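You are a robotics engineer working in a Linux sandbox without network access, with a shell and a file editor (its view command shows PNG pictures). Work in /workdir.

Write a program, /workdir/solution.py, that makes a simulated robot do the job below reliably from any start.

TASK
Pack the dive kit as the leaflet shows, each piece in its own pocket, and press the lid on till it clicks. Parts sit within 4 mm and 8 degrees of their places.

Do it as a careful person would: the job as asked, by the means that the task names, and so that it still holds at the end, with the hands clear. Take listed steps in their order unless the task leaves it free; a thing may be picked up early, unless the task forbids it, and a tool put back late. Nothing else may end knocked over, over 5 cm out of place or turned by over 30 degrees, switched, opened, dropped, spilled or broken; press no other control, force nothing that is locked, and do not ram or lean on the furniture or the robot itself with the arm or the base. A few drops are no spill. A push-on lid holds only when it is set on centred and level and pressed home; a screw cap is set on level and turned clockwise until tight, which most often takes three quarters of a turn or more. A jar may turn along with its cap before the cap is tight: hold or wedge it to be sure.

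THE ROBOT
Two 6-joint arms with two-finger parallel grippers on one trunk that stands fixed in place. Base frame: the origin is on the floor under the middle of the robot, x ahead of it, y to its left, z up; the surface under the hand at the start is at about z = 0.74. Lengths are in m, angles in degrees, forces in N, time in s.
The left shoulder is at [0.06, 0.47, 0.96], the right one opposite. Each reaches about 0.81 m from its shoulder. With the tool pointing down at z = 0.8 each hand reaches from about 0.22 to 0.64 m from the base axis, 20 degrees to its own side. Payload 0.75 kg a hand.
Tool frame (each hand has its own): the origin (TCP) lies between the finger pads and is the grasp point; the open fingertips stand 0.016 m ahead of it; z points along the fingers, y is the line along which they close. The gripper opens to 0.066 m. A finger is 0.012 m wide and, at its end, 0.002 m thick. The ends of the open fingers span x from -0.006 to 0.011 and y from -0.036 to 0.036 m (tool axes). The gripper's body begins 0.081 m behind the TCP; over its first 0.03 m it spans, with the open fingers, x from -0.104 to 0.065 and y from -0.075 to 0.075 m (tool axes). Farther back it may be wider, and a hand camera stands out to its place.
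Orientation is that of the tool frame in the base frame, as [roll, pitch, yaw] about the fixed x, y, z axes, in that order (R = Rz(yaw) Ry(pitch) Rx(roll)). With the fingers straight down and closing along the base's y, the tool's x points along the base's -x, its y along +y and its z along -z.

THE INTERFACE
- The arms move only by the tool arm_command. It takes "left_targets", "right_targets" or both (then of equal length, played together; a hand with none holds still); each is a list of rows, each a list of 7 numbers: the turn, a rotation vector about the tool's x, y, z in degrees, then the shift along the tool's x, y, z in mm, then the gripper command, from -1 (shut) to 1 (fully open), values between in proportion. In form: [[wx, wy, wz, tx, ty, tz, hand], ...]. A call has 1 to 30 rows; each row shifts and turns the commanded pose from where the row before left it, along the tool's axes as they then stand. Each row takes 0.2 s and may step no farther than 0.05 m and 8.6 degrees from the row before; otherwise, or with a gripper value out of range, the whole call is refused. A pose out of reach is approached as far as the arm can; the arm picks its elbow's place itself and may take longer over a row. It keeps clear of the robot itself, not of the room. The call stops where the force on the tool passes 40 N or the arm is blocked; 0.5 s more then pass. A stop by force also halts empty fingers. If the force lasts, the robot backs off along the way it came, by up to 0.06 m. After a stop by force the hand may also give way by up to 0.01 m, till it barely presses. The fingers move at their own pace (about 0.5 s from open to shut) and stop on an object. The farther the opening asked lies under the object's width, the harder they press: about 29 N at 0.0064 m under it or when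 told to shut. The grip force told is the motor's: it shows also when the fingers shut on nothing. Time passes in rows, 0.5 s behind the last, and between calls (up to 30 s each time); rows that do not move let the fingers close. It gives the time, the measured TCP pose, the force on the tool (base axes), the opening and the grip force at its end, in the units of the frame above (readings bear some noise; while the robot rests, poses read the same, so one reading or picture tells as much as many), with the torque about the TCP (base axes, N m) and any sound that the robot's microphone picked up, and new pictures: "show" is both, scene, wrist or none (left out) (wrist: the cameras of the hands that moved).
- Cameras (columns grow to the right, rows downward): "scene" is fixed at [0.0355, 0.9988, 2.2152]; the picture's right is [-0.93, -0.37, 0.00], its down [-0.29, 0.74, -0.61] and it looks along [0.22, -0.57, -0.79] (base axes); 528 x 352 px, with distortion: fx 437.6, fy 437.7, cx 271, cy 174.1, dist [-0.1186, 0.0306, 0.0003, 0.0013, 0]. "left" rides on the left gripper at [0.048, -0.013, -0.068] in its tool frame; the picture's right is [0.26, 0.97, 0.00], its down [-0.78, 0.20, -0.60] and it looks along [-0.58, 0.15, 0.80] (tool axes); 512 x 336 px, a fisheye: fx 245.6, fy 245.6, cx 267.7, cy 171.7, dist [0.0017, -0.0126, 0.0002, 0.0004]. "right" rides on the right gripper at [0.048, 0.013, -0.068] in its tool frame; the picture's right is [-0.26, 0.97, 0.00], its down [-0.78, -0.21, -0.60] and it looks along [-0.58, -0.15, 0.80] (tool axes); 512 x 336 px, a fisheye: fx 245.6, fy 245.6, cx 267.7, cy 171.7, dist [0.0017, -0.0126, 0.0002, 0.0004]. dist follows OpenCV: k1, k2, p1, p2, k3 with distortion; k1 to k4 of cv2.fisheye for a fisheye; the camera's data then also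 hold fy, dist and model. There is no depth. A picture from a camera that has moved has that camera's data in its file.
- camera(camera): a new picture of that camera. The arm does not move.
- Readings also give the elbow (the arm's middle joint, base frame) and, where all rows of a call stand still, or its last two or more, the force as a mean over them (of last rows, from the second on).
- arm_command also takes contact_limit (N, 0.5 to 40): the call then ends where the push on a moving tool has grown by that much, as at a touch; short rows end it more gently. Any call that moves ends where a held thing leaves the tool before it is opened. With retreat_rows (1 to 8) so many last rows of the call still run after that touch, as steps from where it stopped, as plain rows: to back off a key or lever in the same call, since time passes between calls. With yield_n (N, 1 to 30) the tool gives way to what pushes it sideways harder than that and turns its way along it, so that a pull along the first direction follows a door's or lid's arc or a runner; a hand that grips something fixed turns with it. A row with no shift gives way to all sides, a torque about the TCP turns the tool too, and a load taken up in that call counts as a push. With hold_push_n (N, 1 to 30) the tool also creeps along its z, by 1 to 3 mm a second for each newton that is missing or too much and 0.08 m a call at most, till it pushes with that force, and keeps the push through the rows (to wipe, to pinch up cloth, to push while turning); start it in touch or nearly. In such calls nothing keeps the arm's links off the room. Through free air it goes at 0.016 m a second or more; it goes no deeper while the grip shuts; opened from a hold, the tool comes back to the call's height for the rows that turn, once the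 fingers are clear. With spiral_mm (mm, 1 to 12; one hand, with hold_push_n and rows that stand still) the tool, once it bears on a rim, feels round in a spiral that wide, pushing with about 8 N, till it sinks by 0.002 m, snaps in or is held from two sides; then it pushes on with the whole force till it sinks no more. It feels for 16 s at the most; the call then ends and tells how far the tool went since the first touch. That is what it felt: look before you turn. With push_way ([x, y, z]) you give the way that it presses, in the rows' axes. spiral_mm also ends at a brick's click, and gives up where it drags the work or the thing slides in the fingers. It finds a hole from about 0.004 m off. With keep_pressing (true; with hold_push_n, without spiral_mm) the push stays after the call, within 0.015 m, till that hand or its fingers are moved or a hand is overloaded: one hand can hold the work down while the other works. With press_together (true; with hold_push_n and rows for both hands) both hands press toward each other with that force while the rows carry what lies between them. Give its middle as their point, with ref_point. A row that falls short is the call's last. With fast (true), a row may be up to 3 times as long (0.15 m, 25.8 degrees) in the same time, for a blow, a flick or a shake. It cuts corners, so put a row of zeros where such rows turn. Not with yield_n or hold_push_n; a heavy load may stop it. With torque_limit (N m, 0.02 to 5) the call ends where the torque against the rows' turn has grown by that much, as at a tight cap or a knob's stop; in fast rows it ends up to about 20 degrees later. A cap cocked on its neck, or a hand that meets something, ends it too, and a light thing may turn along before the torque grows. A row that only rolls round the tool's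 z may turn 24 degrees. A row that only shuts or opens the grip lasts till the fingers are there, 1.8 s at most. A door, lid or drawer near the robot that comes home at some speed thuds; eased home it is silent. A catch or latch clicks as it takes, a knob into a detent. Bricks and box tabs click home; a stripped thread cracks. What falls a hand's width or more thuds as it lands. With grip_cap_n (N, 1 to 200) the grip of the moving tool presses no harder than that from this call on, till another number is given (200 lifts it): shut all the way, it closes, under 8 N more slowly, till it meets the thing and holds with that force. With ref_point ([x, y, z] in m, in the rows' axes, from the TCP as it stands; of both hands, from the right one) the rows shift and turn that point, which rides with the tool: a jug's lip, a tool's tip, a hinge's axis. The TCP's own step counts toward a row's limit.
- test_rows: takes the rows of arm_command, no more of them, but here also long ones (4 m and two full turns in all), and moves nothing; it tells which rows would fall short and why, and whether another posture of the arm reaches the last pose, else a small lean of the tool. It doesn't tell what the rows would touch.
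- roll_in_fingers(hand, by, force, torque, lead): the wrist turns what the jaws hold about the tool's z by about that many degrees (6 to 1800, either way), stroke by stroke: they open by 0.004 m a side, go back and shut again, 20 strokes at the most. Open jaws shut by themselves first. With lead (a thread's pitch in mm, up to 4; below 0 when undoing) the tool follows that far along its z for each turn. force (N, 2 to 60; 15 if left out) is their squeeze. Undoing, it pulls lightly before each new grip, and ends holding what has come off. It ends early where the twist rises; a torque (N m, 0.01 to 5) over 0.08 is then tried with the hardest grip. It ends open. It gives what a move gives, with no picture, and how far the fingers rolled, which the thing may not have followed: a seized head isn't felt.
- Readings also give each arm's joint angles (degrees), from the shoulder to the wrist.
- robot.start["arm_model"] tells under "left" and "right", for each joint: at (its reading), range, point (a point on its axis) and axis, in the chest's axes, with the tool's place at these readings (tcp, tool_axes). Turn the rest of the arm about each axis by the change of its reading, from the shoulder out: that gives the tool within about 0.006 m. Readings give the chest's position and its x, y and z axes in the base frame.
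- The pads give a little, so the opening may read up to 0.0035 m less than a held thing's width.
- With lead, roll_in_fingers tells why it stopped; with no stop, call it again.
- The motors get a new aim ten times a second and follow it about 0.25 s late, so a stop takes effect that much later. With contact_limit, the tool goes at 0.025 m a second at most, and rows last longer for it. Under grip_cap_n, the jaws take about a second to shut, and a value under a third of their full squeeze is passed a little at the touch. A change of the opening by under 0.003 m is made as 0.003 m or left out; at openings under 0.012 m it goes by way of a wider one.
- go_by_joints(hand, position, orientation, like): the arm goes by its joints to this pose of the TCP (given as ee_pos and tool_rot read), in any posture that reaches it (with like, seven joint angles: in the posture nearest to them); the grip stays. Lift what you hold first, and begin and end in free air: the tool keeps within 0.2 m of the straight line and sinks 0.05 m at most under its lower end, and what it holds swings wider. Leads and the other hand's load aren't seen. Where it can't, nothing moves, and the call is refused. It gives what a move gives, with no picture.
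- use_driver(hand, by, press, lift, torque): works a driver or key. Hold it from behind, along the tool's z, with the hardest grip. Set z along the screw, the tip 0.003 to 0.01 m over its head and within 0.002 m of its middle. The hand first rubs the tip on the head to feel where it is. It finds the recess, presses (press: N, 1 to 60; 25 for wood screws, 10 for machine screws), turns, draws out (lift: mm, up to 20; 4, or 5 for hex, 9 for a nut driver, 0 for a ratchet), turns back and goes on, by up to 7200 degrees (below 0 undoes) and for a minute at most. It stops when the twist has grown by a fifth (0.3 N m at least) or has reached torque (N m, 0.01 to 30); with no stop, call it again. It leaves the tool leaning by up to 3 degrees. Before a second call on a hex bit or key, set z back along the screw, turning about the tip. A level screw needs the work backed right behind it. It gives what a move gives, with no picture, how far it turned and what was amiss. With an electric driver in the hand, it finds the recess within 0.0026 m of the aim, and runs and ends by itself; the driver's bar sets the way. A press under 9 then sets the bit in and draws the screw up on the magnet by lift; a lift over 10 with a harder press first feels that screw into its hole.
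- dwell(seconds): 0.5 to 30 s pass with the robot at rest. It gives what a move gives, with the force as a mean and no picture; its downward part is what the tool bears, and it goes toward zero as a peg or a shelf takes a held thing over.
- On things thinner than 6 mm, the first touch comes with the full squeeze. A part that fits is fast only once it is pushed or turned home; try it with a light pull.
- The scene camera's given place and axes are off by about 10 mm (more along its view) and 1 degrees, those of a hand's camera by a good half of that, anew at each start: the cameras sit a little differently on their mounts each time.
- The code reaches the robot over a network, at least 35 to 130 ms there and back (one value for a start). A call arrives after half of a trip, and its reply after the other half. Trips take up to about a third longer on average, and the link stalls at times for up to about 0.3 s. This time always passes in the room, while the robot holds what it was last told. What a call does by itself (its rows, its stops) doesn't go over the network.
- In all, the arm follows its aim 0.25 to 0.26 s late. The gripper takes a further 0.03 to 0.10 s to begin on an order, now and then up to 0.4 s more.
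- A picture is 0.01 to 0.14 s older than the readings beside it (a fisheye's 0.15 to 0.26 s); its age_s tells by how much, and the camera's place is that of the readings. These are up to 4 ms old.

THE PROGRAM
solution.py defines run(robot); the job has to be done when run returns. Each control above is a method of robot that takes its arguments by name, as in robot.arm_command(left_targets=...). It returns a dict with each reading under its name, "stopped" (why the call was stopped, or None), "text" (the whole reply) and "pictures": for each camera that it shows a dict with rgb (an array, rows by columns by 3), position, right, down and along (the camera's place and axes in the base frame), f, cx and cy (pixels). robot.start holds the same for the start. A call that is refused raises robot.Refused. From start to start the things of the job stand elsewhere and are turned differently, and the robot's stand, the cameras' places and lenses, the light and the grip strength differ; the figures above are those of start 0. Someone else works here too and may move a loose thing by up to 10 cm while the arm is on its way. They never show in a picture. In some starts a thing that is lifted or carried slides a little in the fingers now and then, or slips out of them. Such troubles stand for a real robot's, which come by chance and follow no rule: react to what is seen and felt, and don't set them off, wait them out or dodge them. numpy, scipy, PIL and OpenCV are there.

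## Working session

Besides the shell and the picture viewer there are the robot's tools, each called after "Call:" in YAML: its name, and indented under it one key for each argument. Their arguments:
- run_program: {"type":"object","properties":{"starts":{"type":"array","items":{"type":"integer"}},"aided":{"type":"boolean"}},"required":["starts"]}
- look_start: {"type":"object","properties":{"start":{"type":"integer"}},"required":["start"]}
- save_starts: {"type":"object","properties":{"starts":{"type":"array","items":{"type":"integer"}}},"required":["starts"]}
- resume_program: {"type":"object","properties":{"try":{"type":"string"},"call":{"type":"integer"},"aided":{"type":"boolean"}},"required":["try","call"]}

Start 0 reads:
clock: 0.0
left_ee_pos: [0.3485, 0.0595, 0.9724]
left_tool_rot: [179.4, -0.5, 179.9]
left_contact_force: [-0.3, 1.0, -0.4]
left_wrist_torque: [-0.05, -0.03, 0.01]
left_gripper_width: 0.066
left_grip_force: 0.1
left_joint angles: [54.8, 30.8, 0.0, 62.0, 0.1, 88.0, 54.7]
left_elbow: [0.178, 0.3033, 1.1869]
right_ee_pos: [0.4371, -0.3309, 1.0304]
right_tool_rot: [180.0, -0.6, -179.9]
right_contact_force: [-0.3, -0.8, -0.3]
right_wrist_torque: [0.01, 0.0, -0.01]
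right_gripper_width: 0.066
right_grip_force: 0.1
right_joint angles: [20.1, 8.7, 0.0, 84.6, 0.2, 87.2, 20.0]
right_elbow: [0.158, -0.4341, 1.2479]
chest position: [-0.0002, 0.0, 0.9601]
chest axes: [[1.0, 0.0, 0.0], [0.0, 1.0, 0.0], [0.0, 0.0, 1.0]]
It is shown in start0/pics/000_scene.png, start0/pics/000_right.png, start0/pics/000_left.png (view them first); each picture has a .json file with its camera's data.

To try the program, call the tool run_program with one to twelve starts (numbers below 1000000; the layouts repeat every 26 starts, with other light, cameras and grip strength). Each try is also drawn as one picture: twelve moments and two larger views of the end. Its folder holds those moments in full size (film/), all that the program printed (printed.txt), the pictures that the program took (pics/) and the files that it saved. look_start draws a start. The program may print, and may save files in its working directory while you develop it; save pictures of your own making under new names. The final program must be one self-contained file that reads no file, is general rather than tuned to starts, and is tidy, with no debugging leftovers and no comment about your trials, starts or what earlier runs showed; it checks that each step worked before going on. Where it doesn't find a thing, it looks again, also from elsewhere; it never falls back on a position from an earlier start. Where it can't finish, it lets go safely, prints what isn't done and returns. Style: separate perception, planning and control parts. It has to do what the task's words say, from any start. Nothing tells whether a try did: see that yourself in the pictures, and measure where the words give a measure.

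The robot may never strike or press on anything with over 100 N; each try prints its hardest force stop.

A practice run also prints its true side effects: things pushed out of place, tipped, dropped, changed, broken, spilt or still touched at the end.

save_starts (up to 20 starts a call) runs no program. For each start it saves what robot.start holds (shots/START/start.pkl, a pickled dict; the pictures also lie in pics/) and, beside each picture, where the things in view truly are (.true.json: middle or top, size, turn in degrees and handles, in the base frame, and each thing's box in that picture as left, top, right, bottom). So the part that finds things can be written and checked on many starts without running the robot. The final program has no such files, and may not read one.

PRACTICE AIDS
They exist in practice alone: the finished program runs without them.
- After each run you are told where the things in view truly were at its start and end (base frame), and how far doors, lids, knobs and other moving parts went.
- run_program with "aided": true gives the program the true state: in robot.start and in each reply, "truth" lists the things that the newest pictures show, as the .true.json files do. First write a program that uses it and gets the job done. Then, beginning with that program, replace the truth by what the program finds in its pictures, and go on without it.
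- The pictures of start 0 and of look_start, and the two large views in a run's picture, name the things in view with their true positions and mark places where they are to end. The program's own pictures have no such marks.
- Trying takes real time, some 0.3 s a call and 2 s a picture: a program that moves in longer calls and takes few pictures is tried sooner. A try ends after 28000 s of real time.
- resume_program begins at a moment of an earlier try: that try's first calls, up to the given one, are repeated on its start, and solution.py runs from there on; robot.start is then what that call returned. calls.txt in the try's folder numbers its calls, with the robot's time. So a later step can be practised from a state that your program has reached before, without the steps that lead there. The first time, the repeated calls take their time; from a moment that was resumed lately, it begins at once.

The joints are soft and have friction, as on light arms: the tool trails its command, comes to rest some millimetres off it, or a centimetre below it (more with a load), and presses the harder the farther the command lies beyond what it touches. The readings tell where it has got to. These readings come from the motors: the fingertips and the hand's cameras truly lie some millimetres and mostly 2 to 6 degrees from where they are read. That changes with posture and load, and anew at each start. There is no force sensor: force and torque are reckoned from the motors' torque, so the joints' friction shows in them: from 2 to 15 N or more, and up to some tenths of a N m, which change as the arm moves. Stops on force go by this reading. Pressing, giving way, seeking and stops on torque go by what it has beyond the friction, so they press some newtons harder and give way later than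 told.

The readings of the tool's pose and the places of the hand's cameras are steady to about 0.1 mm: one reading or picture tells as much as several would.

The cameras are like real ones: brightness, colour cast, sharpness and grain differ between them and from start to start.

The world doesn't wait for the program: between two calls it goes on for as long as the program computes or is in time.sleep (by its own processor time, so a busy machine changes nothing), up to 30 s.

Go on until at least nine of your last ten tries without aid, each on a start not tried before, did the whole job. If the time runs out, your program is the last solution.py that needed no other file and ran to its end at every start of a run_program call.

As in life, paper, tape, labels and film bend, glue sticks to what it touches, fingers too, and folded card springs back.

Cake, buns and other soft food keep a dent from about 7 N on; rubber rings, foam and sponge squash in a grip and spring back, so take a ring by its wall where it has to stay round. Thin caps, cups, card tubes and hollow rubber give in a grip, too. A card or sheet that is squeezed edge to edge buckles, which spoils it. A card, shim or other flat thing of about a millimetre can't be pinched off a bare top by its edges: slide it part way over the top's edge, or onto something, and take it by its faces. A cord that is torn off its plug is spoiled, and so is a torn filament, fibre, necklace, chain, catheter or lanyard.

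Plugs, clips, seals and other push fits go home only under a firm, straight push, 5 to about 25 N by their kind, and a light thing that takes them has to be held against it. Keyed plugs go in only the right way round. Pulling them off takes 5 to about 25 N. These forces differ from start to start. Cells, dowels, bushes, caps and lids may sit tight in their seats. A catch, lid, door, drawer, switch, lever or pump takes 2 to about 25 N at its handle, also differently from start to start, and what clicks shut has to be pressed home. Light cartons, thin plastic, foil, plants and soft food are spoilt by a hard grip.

```bash
cd /workdir; ls -laR . | head -50; cat start0/pics/*.json; nproc; free -g; python3 -c "import sys, cv2, numpy, scipy; print(sys.version, cv2.__version__, numpy.__version__, scipy.__version__)"; pip list 2>/dev/null
```

```text
.:
total 16
drwxr-xr-x  4 agent agent 4096 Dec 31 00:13 .
drwxr-xr-x 22 root  root  4096 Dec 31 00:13 ..
drwxr-xr-x  2 agent agent 4096 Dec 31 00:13 pics
drwxr-xr-x  3 agent agent 4096 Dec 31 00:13 start0

./pics:
total 8
drwxr-xr-x 2 agent agent 4096 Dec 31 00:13 .
drwxr-xr-x 4 agent agent 4096 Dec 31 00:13 ..

./start0:
total 12
drwxr-xr-x 3 agent agent 4096 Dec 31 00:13 .
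drwxr-xr-x 4 agent agent 4096 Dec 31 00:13 ..
drwxr-xr-x 2 agent agent 4096 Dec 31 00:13 pics

./start0/pics:
total 800
drwxr-xr-x 2 agent agent   4096 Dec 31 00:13 .
drwxr-xr-x 3 agent agent   4096 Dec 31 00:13 ..
-rw-r--r-- 1 agent agent    273 Jan  1  1970 000_left.json
-rw-r--r-- 1 agent agent 265438 Jan  1  1970 000_left.png
-rw-r--r-- 1 agent agent    277 Jan  1  1970 000_right.json
-rw-r--r-- 1 agent agent 233959 Jan  1  1970 000_right.png
-rw-r--r-- 1 agent agent    276 Jan  1  1970 000_scene.json
-rw-r--r-- 1 agent agent 291169 Jan  1  1970 000_scene.png
{"position": [0.3013, 0.0467, 1.041], "right": [-0.2531, 0.9674, 0.0121], "down": [0.7821, 0.1972, 0.5912], "along": [0.5695, 0.1591, -0.8065], "f": 245.6, "cx": 267.7, "cy": 171.7, "fy": 245.6, "dist": [0.0017, -0.0126, 0.0002, 0.0004], "model": "fisheye", "age_s": 0.164}{"position": [0.3895, -0.3191, 1.0987], "right": [0.2558, 0.9667, -0.0029], "down": [0.7819, -0.2052, 0.5887], "along": [0.5685, -0.1528, -0.8083], "f": 245.6, "cx": 267.7, "cy": 171.7, "fy": 245.6, "dist": [0.0017, -0.0126, 0.0002, 0.0004], "model": "fisheye", "age_s": 0.179}{"position": [0.0355, 0.9988, 2.2152], "right": [-0.9303, -0.3667, 0.0], "down": [-0.2905, 0.737, -0.6103], "along": [0.2238, -0.5677, -0.7922], "f": 437.6, "cx": 271.0, "cy": 174.1, "fy": 437.7, "dist": [-0.1186, 0.0306, 0.0003, 0.0013, 0], "model": "radial", "age_s": 0.113}2
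               total        used        free      shared  buff/cache   available
Mem:               3           0           3           0           0           3
Swap:              0           0           0
3.13.15 (main, Aug  5 2026, 12:25:43) [GCC 15.3.0] 4.12.0 2.3.5 1.16.1
```

View /workdir/start0/pics/000_scene.png

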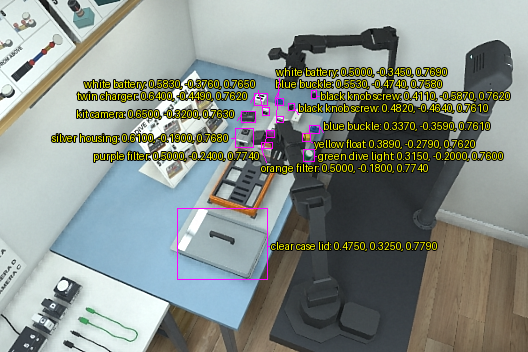

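View /workdir/start0/pics/000_right.png

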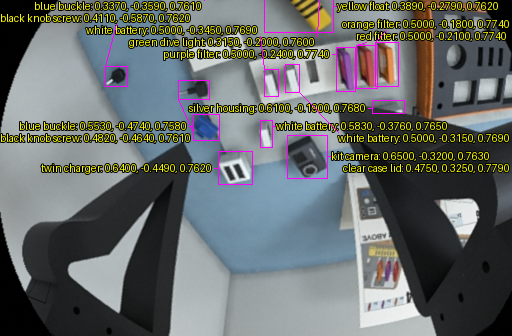

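View /workdir/start0/pics/000_left.png

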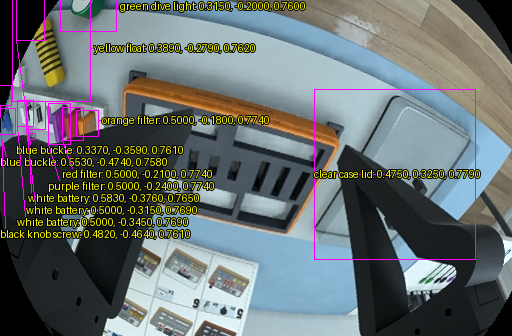

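Call:
save_starts:
  starts: [0,1,2,3,4,5,6,7,8,9,10,11,12,13,14,15,16,17,18,19]

```text
shots/0: start.pkl, pics/000_scene.true.json, pics/000_right.true.json, pics/000_left.true.json
shots/1: start.pkl, pics/000_scene.true.json, pics/000_right.true.json, pics/000_left.true.json
shots/2: start.pkl, pics/000_scene.true.json, pics/000_right.true.json, pics/000_left.true.json
shots/3: start.pkl, pics/000_scene.true.json, pics/000_right.true.json, pics/000_left.true.json
shots/4: start.pkl, pics/000_scene.true.json, pics/000_right.true.json, pics/000_left.true.json
shots/5: start.pkl, pics/000_scene.true.json, pics/000_right.true.json, pics/000_left.true.json
shots/6: start.pkl, pics/000_scene.true.json, pics/000_right.true.json, pics/000_left.true.json
shots/7: start.pkl, pics/000_scene.true.json, pics/000_right.true.json, pics/000_left.true.json
shots/8: start.pkl, pics/000_scene.true.json, pics/000_right.true.json, pics/000_left.true.json
shots/9: start.pkl, pics/000_scene.true.json, pics/000_right.true.json, pics/000_left.true.json
shots/10: start.pkl, pics/000_scene.true.json, pics/000_right.true.json, pics/000_left.true.json
shots/11: start.pkl, pics/000_scene.true.json, pics/000_right.true.json, pics/000_left.true.json
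shots/12: start.pkl, pics/000_scene.true.json, pics/000_right.true.json, pics/000_left.true.json
shots/13: start.pkl, pics/000_scene.true.json, pics/000_right.true.json, pics/000_left.true.json
shots/14: start.pkl, pics/000_scene.true.json, pics/000_right.true.json, pics/000_left.true.json
shots/15: start.pkl, pics/000_scene.true.json, pics/000_right.true.json, pics/000_left.true.json
shots/16: start.pkl, pics/000_scene.true.json, pics/000_right.true.json, pics/000_left.true.json
shots/17: start.pkl, pics/000_scene.true.json, pics/000_right.true.json, pics/000_left.true.json
shots/18: start.pkl, pics/000_scene.true.json, pics/000_right.true.json, pics/000_left.true.json
shots/19: start.pkl, pics/000_scene.true.json, pics/000_right.true.json, pics/000_left.true.json
```

Call:
save_starts:
  starts: [20,21,22,23,24,25]

```text
shots/20: start.pkl, pics/000_scene.true.json, pics/000_right.true.json, pics/000_left.true.json
shots/21: start.pkl, pics/000_scene.true.json, pics/000_right.true.json, pics/000_left.true.json
shots/22: start.pkl, pics/000_scene.true.json, pics/000_right.true.json, pics/000_left.true.json
shots/23: start.pkl, pics/000_scene.true.json, pics/000_right.true.json, pics/000_left.true.json
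shots/24: start.pkl, pics/000_scene.true.json, pics/000_right.true.json, pics/000_left.true.json
shots/25: start.pkl, pics/000_scene.true.json, pics/000_right.true.json, pics/000_left.true.json
```

```bash
cd /workdir; ls shots/0 shots/0/pics; for c in scene left right; do cat shots/0/pics/000_$c.true.json; echo; done; python3 -c "
import pickle
s=pickle.load(open('shots/0/start.pkl','rb'))
for k,v in s.items():
    if k=='pictures':
        for c,p in v.items(): print(c,{a:(b if a!='rgb' else b.shape) for a,b in p.items()})
    else: print(k,v)
"
```

```text
shots/0:
pics
start.pkl

shots/0/pics:
000_left.json
000_left.png
000_left.true.json
000_right.json
000_right.png
000_right.true.json
000_scene.json
000_scene.png
000_scene.true.json
{"time_s": 0.0, "things": [{"name": "silver housing", "centre": [0.61, -0.19, 0.768], "size": [0.08, 0.058, 0.04], "yaw": -85.0, "tilt": 0, "foot_top_z": [0.748, 0.788], "box": [235, 128, 253, 147]}, {"name": "kit camera", "centre": [0.65, -0.32, 0.763], "size": [0.066, 0.046, 0.031], "yaw": 18.0, "tilt": 0, "foot_top_z": [0.748, 0.779], "box": [241, 111, 255, 122]}, {"name": "twin charger", "centre": [0.64, -0.449, 0.762], "size": [0.05, 0.044, 0.028], "yaw": 1.0, "tilt": 0, "foot_top_z": [0.748, 0.776], "box": [254, 93, 267, 105]}, {"name": "yellow float", "centre": [0.389, -0.279, 0.762], "size": [0.11, 0.028, 0.028], "yaw": -156.0, "tilt": 0, "foot_top_z": [0.748, 0.776], "box": [302, 133, 310, 141]}, {"name": "green dive light", "centre": [0.315, -0.2, 0.76], "size": [0.04, 0.04, 0.03], "yaw": -167.0, "tilt": 20, "foot_top_z": [0.738, 0.783], "box": [303, 149, 314, 161]}, {"name": "blue buckle", "centre": [0.337, -0.359, 0.761], "size": [0.04, 0.026, 0.026], "yaw": -178.0, "tilt": 0, "foot_top_z": [0.748, 0.774], "box": [309, 125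, 319, 133]}, {"name": "blue buckle", "centre": [0.553, -0.474, 0.758], "size": [0.04, 0.026, 0.026], "yaw": 36.0, "tilt": 15, "foot_top_z": [0.739, 0.776], "box": [275, 98, 283, 105]}, {"name": "red filter", "centre": [0.5, -0.21, 0.774], "size": [0.052, 0.01, 0.044], "yaw": 0.0, "tilt": 0, "foot_top_z": [0.752, 0.796]}, {"name": "purple filter", "centre": [0.5, -0.24, 0.774], "size": [0.052, 0.01, 0.044], "yaw": 0.0, "tilt": 0, "foot_top_z": [0.752, 0.796], "box": [266, 130, 274, 137]}, {"name": "orange filter", "centre": [0.5, -0.18, 0.774], "size": [0.052, 0.01, 0.044], "yaw": 0.0, "tilt": 0, "foot_top_z": [0.752, 0.796], "box": [261, 142, 272, 148]}, {"name": "white battery", "centre": [0.583, -0.376, 0.765], "size": [0.032, 0.011, 0.034], "yaw": -4.0, "tilt": 0, "foot_top_z": [0.748, 0.782], "box": [262, 107, 269, 115]}, {"name": "white battery", "centre": [0.5, -0.315, 0.769], "size": [0.032, 0.011, 0.034], "yaw": 0.0, "tilt": 0, "foot_top_z": [0.752, 0.786]}, {"name": "white battery", "centre": [0.5, -0.345, 0.769], "size": [0.032, 0.011, 0.034], "yaw": 0.0, "tilt": 0, "foot_top_z": [0.752, 0.786], "box": [276, 116, 283, 122]}, {"name": "black knob screw", "centre": [0.411, -0.587, 0.762], "size": [0.025, 0.025, 0.045], "yaw": 22.0, "tilt": 180, "foot_top_z": [0.74, 0.785], "box": [311, 90, 316, 98]}, {"name": "black knob screw", "centre": [0.482, -0.464, 0.761], "size": [0.025, 0.025, 0.045], "yaw": 173.0, "tilt": 90, "foot_top_z": [0.747, 0.775], "box": [288, 103, 294, 110]}, {"name": "clear case lid", "centre": [0.475, 0.325, 0.779], "size": [0.286, 0.196, 0.062], "yaw": 1.0, "tilt": 0, "foot_top_z": [0.748, 0.81], "box": [177, 208, 267, 279]}]}
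{"time_s": 0.0, "things": [{"name": "silver housing", "centre": [0.61, -0.19, 0.768], "size": [0.08, 0.058, 0.04], "yaw": -85.0, "tilt": 0, "foot_top_z": [0.748, 0.788]}, {"name": "kit camera", "centre": [0.65, -0.32, 0.763], "size": [0.066, 0.046, 0.031], "yaw": 18.0, "tilt": 0, "foot_top_z": [0.748, 0.779]}, {"name": "twin charger", "centre": [0.64, -0.449, 0.762], "size": [0.05, 0.044, 0.028], "yaw": 1.0, "tilt": 0, "foot_top_z": [0.748, 0.776]}, {"name": "yellow float", "centre": [0.389, -0.279, 0.762], "size": [0.11, 0.028, 0.028], "yaw": -156.0, "tilt": 0, "foot_top_z": [0.748, 0.776], "box": [12, -6, 90, 101]}, {"name": "green dive light", "centre": [0.315, -0.2, 0.76], "size": [0.04, 0.04, 0.03], "yaw": -167.0, "tilt": 20, "foot_top_z": [0.738, 0.783], "box": [60, -26, 116, 31]}, {"name": "blue buckle", "centre": [0.337, -0.359, 0.761], "size": [0.04, 0.026, 0.026], "yaw": -178.0, "tilt": 0, "foot_top_z": [0.748, 0.774], "box": [16, -1, 44, 40]}, {"name": "blue buckle", "centre": [0.553, -0.474, 0.758], "size": [0.04, 0.026, 0.026], "yaw": 36.0, "tilt": 15, "foot_top_z": [0.739, 0.776], "box": [-2, 108, 15, 134]}, {"name": "red filter", "centre": [0.5, -0.21, 0.774], "size": [0.052, 0.01, 0.044], "yaw": 0.0, "tilt": 0, "foot_top_z": [0.752, 0.796], "box": [62, 107, 83, 140]}, {"name": "purple filter", "centre": [0.5, -0.24, 0.774], "size": [0.052, 0.01, 0.044], "yaw": 0.0, "tilt": 0, "foot_top_z": [0.752, 0.796], "box": [48, 103, 70, 144]}, {"name": "orange filter", "centre": [0.5, -0.18, 0.774], "size": [0.052, 0.01, 0.044], "yaw": 0.0, "tilt": 0, "foot_top_z": [0.752, 0.796], "box": [76, 110, 98, 136]}, {"name": "white battery", "centre": [0.583, -0.376, 0.765], "size": [0.032, 0.011, 0.034], "yaw": -4.0, "tilt": 0, "foot_top_z": [0.748, 0.782], "box": [28, 133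, 35, 139]}, {"name": "white battery", "centre": [0.5, -0.315, 0.769], "size": [0.032, 0.011, 0.034], "yaw": 0.0, "tilt": 0, "foot_top_z": [0.752, 0.786], "box": [26, 101, 45, 129]}, {"name": "white battery", "centre": [0.5, -0.345, 0.769], "size": [0.032, 0.011, 0.034], "yaw": 0.0, "tilt": 0, "foot_top_z": [0.752, 0.786], "box": [17, 100, 33, 126]}, {"name": "black knob screw", "centre": [0.411, -0.587, 0.762], "size": [0.025, 0.025, 0.045], "yaw": 22.0, "tilt": 180, "foot_top_z": [0.74, 0.785]}, {"name": "black knob screw", "centre": [0.482, -0.464, 0.761], "size": [0.025, 0.025, 0.045], "yaw": 173.0, "tilt": 90, "foot_top_z": [0.747, 0.775], "box": [-1, 85, 11, 105]}, {"name": "clear case lid", "centre": [0.475, 0.325, 0.779], "size": [0.286, 0.196, 0.062], "yaw": 1.0, "tilt": 0, "foot_top_z": [0.748, 0.81], "box": [314, 89, 475, 259]}]}
{"time_s": 0.0, "things": [{"name": "silver housing", "centre": [0.61, -0.19, 0.768], "size": [0.08, 0.058, 0.04], "yaw": -85.0, "tilt": 0, "foot_top_z": [0.748, 0.788], "box": [372, 100, 404, 113]}, {"name": "kit camera", "centre": [0.65, -0.32, 0.763], "size": [0.066, 0.046, 0.031], "yaw": 18.0, "tilt": 0, "foot_top_z": [0.748, 0.779], "box": [287, 135, 327, 178]}, {"name": "twin charger", "centre": [0.64, -0.449, 0.762], "size": [0.05, 0.044, 0.028], "yaw": 1.0, "tilt": 0, "foot_top_z": [0.748, 0.776], "box": [218, 151, 252, 184]}, {"name": "yellow float", "centre": [0.389, -0.279, 0.762], "size": [0.11, 0.028, 0.028], "yaw": -156.0, "tilt": 0, "foot_top_z": [0.748, 0.776], "box": [264, -41, 333, 32]}, {"name": "green dive light", "centre": [0.315, -0.2, 0.76], "size": [0.04, 0.04, 0.03], "yaw": -167.0, "tilt": 20, "foot_top_z": [0.738, 0.783], "box": [321, -82, 372, -41]}, {"name": "blue buckle", "centre": [0.337, -0.359, 0.761],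 "size": [0.04, 0.026, 0.026], "yaw": -178.0, "tilt": 0, "foot_top_z": [0.748, 0.774], "box": [208, -41, 244, -7]}, {"name": "blue buckle", "centre": [0.553, -0.474, 0.758], "size": [0.04, 0.026, 0.026], "yaw": 36.0, "tilt": 15, "foot_top_z": [0.739, 0.776], "box": [193, 114, 219, 140]}, {"name": "red filter", "centre": [0.5, -0.21, 0.774], "size": [0.052, 0.01, 0.044], "yaw": 0.0, "tilt": 0, "foot_top_z": [0.752, 0.796], "box": [356, 45, 377, 88]}, {"name": "purple filter", "centre": [0.5, -0.24, 0.774], "size": [0.052, 0.01, 0.044], "yaw": 0.0, "tilt": 0, "foot_top_z": [0.752, 0.796], "box": [336, 47, 355, 91]}, {"name": "orange filter", "centre": [0.5, -0.18, 0.774], "size": [0.052, 0.01, 0.044], "yaw": 0.0, "tilt": 0, "foot_top_z": [0.752, 0.796], "box": [375, 42, 398, 86]}, {"name": "white battery", "centre": [0.583, -0.376, 0.765], "size": [0.032, 0.011, 0.034], "yaw": -4.0, "tilt": 0, "foot_top_z": [0.748, 0.782], "box": [260, 120, 272, 147]}, {"name": "white battery", "centre": [0.5, -0.315, 0.769], "size": [0.032, 0.011, 0.034], "yaw": 0.0, "tilt": 0, "foot_top_z": [0.752, 0.786], "box": [285, 64, 299, 92]}, {"name": "white battery", "centre": [0.5, -0.345, 0.769], "size": [0.032, 0.011, 0.034], "yaw": 0.0, "tilt": 0, "foot_top_z": [0.752, 0.786], "box": [264, 69, 278, 96]}, {"name": "black knob screw", "centre": [0.411, -0.587, 0.762], "size": [0.025, 0.025, 0.045], "yaw": 22.0, "tilt": 180, "foot_top_z": [0.74, 0.785], "box": [105, 66, 127, 86]}, {"name": "black knob screw", "centre": [0.482, -0.464, 0.761], "size": [0.025, 0.025, 0.045], "yaw": 173.0, "tilt": 90, "foot_top_z": [0.747, 0.775], "box": [178, 80, 209, 99]}, {"name": "clear case lid", "centre": [0.475, 0.325, 0.779], "size": [0.286, 0.196, 0.062], "yaw": 1.0, "tilt": 0, "foot_top_z": [0.748, 0.81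], "box": [520, 72, 537, 110]}]}
stopped None
text clock: 0.0
left_ee_pos: [0.3485, 0.0595, 0.9724]
left_tool_rot: [179.4, -0.5, 179.9]
left_contact_force: [-0.3, 1.0, -0.4]
left_wrist_torque: [-0.05, -0.03, 0.01]
left_gripper_width: 0.066
left_grip_force: 0.1
left_joint angles: [54.8, 30.8, 0.0, 62.0, 0.1, 88.0, 54.7]
left_elbow: [0.178, 0.3033, 1.1869]
right_ee_pos: [0.4371, -0.3309, 1.0304]
right_tool_rot: [180.0, -0.6, -179.9]
right_contact_force: [-0.3, -0.8, -0.3]
right_wrist_torque: [0.01, 0.0, -0.01]
right_gripper_width: 0.066
right_grip_force: 0.1
right_joint angles: [20.1, 8.7, 0.0, 84.6, 0.2, 87.2, 20.0]
right_elbow: [0.158, -0.4341, 1.2479]
chest position: [-0.0002, 0.0, 0.9601]
chest axes: [[1.0, 0.0, 0.0], [0.0, 1.0, 0.0], [0.0, 0.0, 1.0]]
clock 0.0
left_ee_pos [0.3485, 0.0595, 0.9724]
left_tool_rot [179.4, -0.5, 179.9]
left_contact_force [-0.3, 1.0, -0.4]
left_wrist_torque [-0.05, -0.03, 0.01]
left_gripper_width 0.066
left_grip_force 0.1
left_joint angles [54.8, 30.8, 0.0, 62.0, 0.1, 88.0, 54.7]
left_elbow [0.178, 0.3033, 1.1869]
right_ee_pos [0.4371, -0.3309, 1.0304]
right_tool_rot [180.0, -0.6, -179.9]
right_contact_force [-0.3, -0.8, -0.3]
right_wrist_torque [0.01, 0.0, -0.01]
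right_gripper_width 0.066
right_grip_force 0.1
right_joint angles [20.1, 8.7, 0.0, 84.6, 0.2, 87.2, 20.0]
right_elbow [0.158, -0.4341, 1.2479]
chest position [-0.0002, 0.0, 0.9601]
chest axes [[1.0, 0.0, 0.0], [0.0, 1.0, 0.0], [0.0, 0.0, 1.0]]
scene {'position': array([0.0355, 0.9988, 2.2152]), 'right': array([-0.9303, -0.3667,  0.    ]), 'down': array([-0.2905,  0.737 , -0.6103]), 'along': array([ 0.2238, -0.5677, -0.7922]), 'f': 437.6, 'cx': 271.0, 'cy': 174.1, 'fy': 437.7, 'dist': array([-0.1186,  0.0306,  0.0003,  0.0013,  0.    ]), 'model': 'radial', 'age_s': 0.113, 'rgb': (352, 528, 3)}
right {'position': array([ 0.3895, -0.3191,  1.0987]), 'right': array([ 0.2558,  0.9667, -0.0029]), 'down': array([ 0.7819, -0.2052,  0.5887]), 'along': array([ 0.5685, -0.1528, -0.8083]), 'f': 245.6, 'cx': 267.7, 'cy': 171.7, 'fy': 245.6, 'dist': array([ 0.0017, -0.0126,  0.0002,  0.0004]), 'model': 'fisheye', 'age_s': 0.179, 'rgb': (336, 512, 3)}
left {'position': array([0.3013, 0.0467, 1.041 ]), 'right': array([-0.2531,  0.9674,  0.0121]), 'down': array([0.7821, 0.1972, 0.5912]), 'along': array([ 0.5695,  0.1591, -0.8065]), 'f': 245.6, 'cx': 267.7, 'cy': 171.7, 'fy': 245.6, 'dist': array([ 0.0017, -0.0126,  0.0002,  0.0004]), 'model': 'fisheye', 'age_s': 0.164, 'rgb': (336, 512, 3)}
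arm_model {'left': {'at': [54.85, 30.82, 0.0, 62.04, 0.11, 87.97, 54.67], 'range': [[-175.0, 175.0], [-104.0, 70.0], [0.0, 0.0], [2.0, 178.0], [-175.0, 175.0], [-105.0, 126.0], [-175.0, 175.0]], 'point': [[0.06, 0.47, -0.048], [0.06, 0.47, 0.0], [0.06, 0.47, 0.0], [0.1779, 0.3025, 0.2271], [0.293, 0.1392, 0.2172], [0.3505, 0.0575, 0.2122], [0.3494, 0.0587, 0.1074]], 'axis': [[0.0, 0.0, -1.0], [0.8176, 0.5758, 0.0], [0.0, 0.0, 0.0], [0.8176, 0.5758, 0.0], [-0.5751, 0.8166, 0.0499], [0.8175, 0.5759, -0.0019], [0.0099, -0.0107, 0.9999]], 'slides': [False, False, False, False, False, False, False], 'tcp': [0.3486, 0.0597, 0.0124], 'tool_axes': [[-1.0, 0.0022, 0.0091], [0.0023, 0.9999, 0.0107], [-0.0091, 0.0107, -0.9999]]}, 'right': {'at': [20.15, 8.72, 0.0, 84.6, 0.24, 87.24, 20.04], 'range': [[-175.0, 175.0], [-104.0, 70.0], [0.0, 0.0], [2.0, 178.0], [-175.0, 175.0], [-105.0, 126.0], [-175.0, 175.0]], 'point': [[0.06, -0.47, -0.0481], [0.06, -0.47, 0.0], [0.06, -0.47, 0.0], [0.1579, -0.4341, 0.2875], [0.3454, -0.3653, 0.2759], [0.4391, -0.3309, 0.2702], [0.438, -0.3308, 0.1654]], 'axis': [[0.0, 0.0, 1.0], [-0.3444, 0.9388, 0.0], [0.0, 0.0, 0.0], [-0.3444, 0.9388, 0.0], [0.9372, 0.3439, -0.0578], [-0.3442, 0.9389, 0.0042], [-0.0105, 0.0006, -0.9999]], 'slides': [False, False, False, False, False, False, False], 'tcp': [0.4371, -0.3308, 0.0704], 'tool_axes': [[-1.0, -0.0009, 0.0097], [-0.0009, 1.0, 0.0006], [-0.0097, 0.0006, -1.0]]}}
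```

```bash
cd /workdir; mkdir -p view; python3 -c "
import cv2, numpy as np
for s in [0,1]:
    ims=[cv2.imread(f'shots/{s}/pics/000_{c}.png') for c in ['scene','left','right']]
    for c,i in zip(['scene','left','right'],ims):
        cv2.imwrite(f'view/s{s}_{c}.png',cv2.resize(i,None,fx=3,fy=3,interpolation=cv2.INTER_CUBIC))
"
```

```text
(no output)
```

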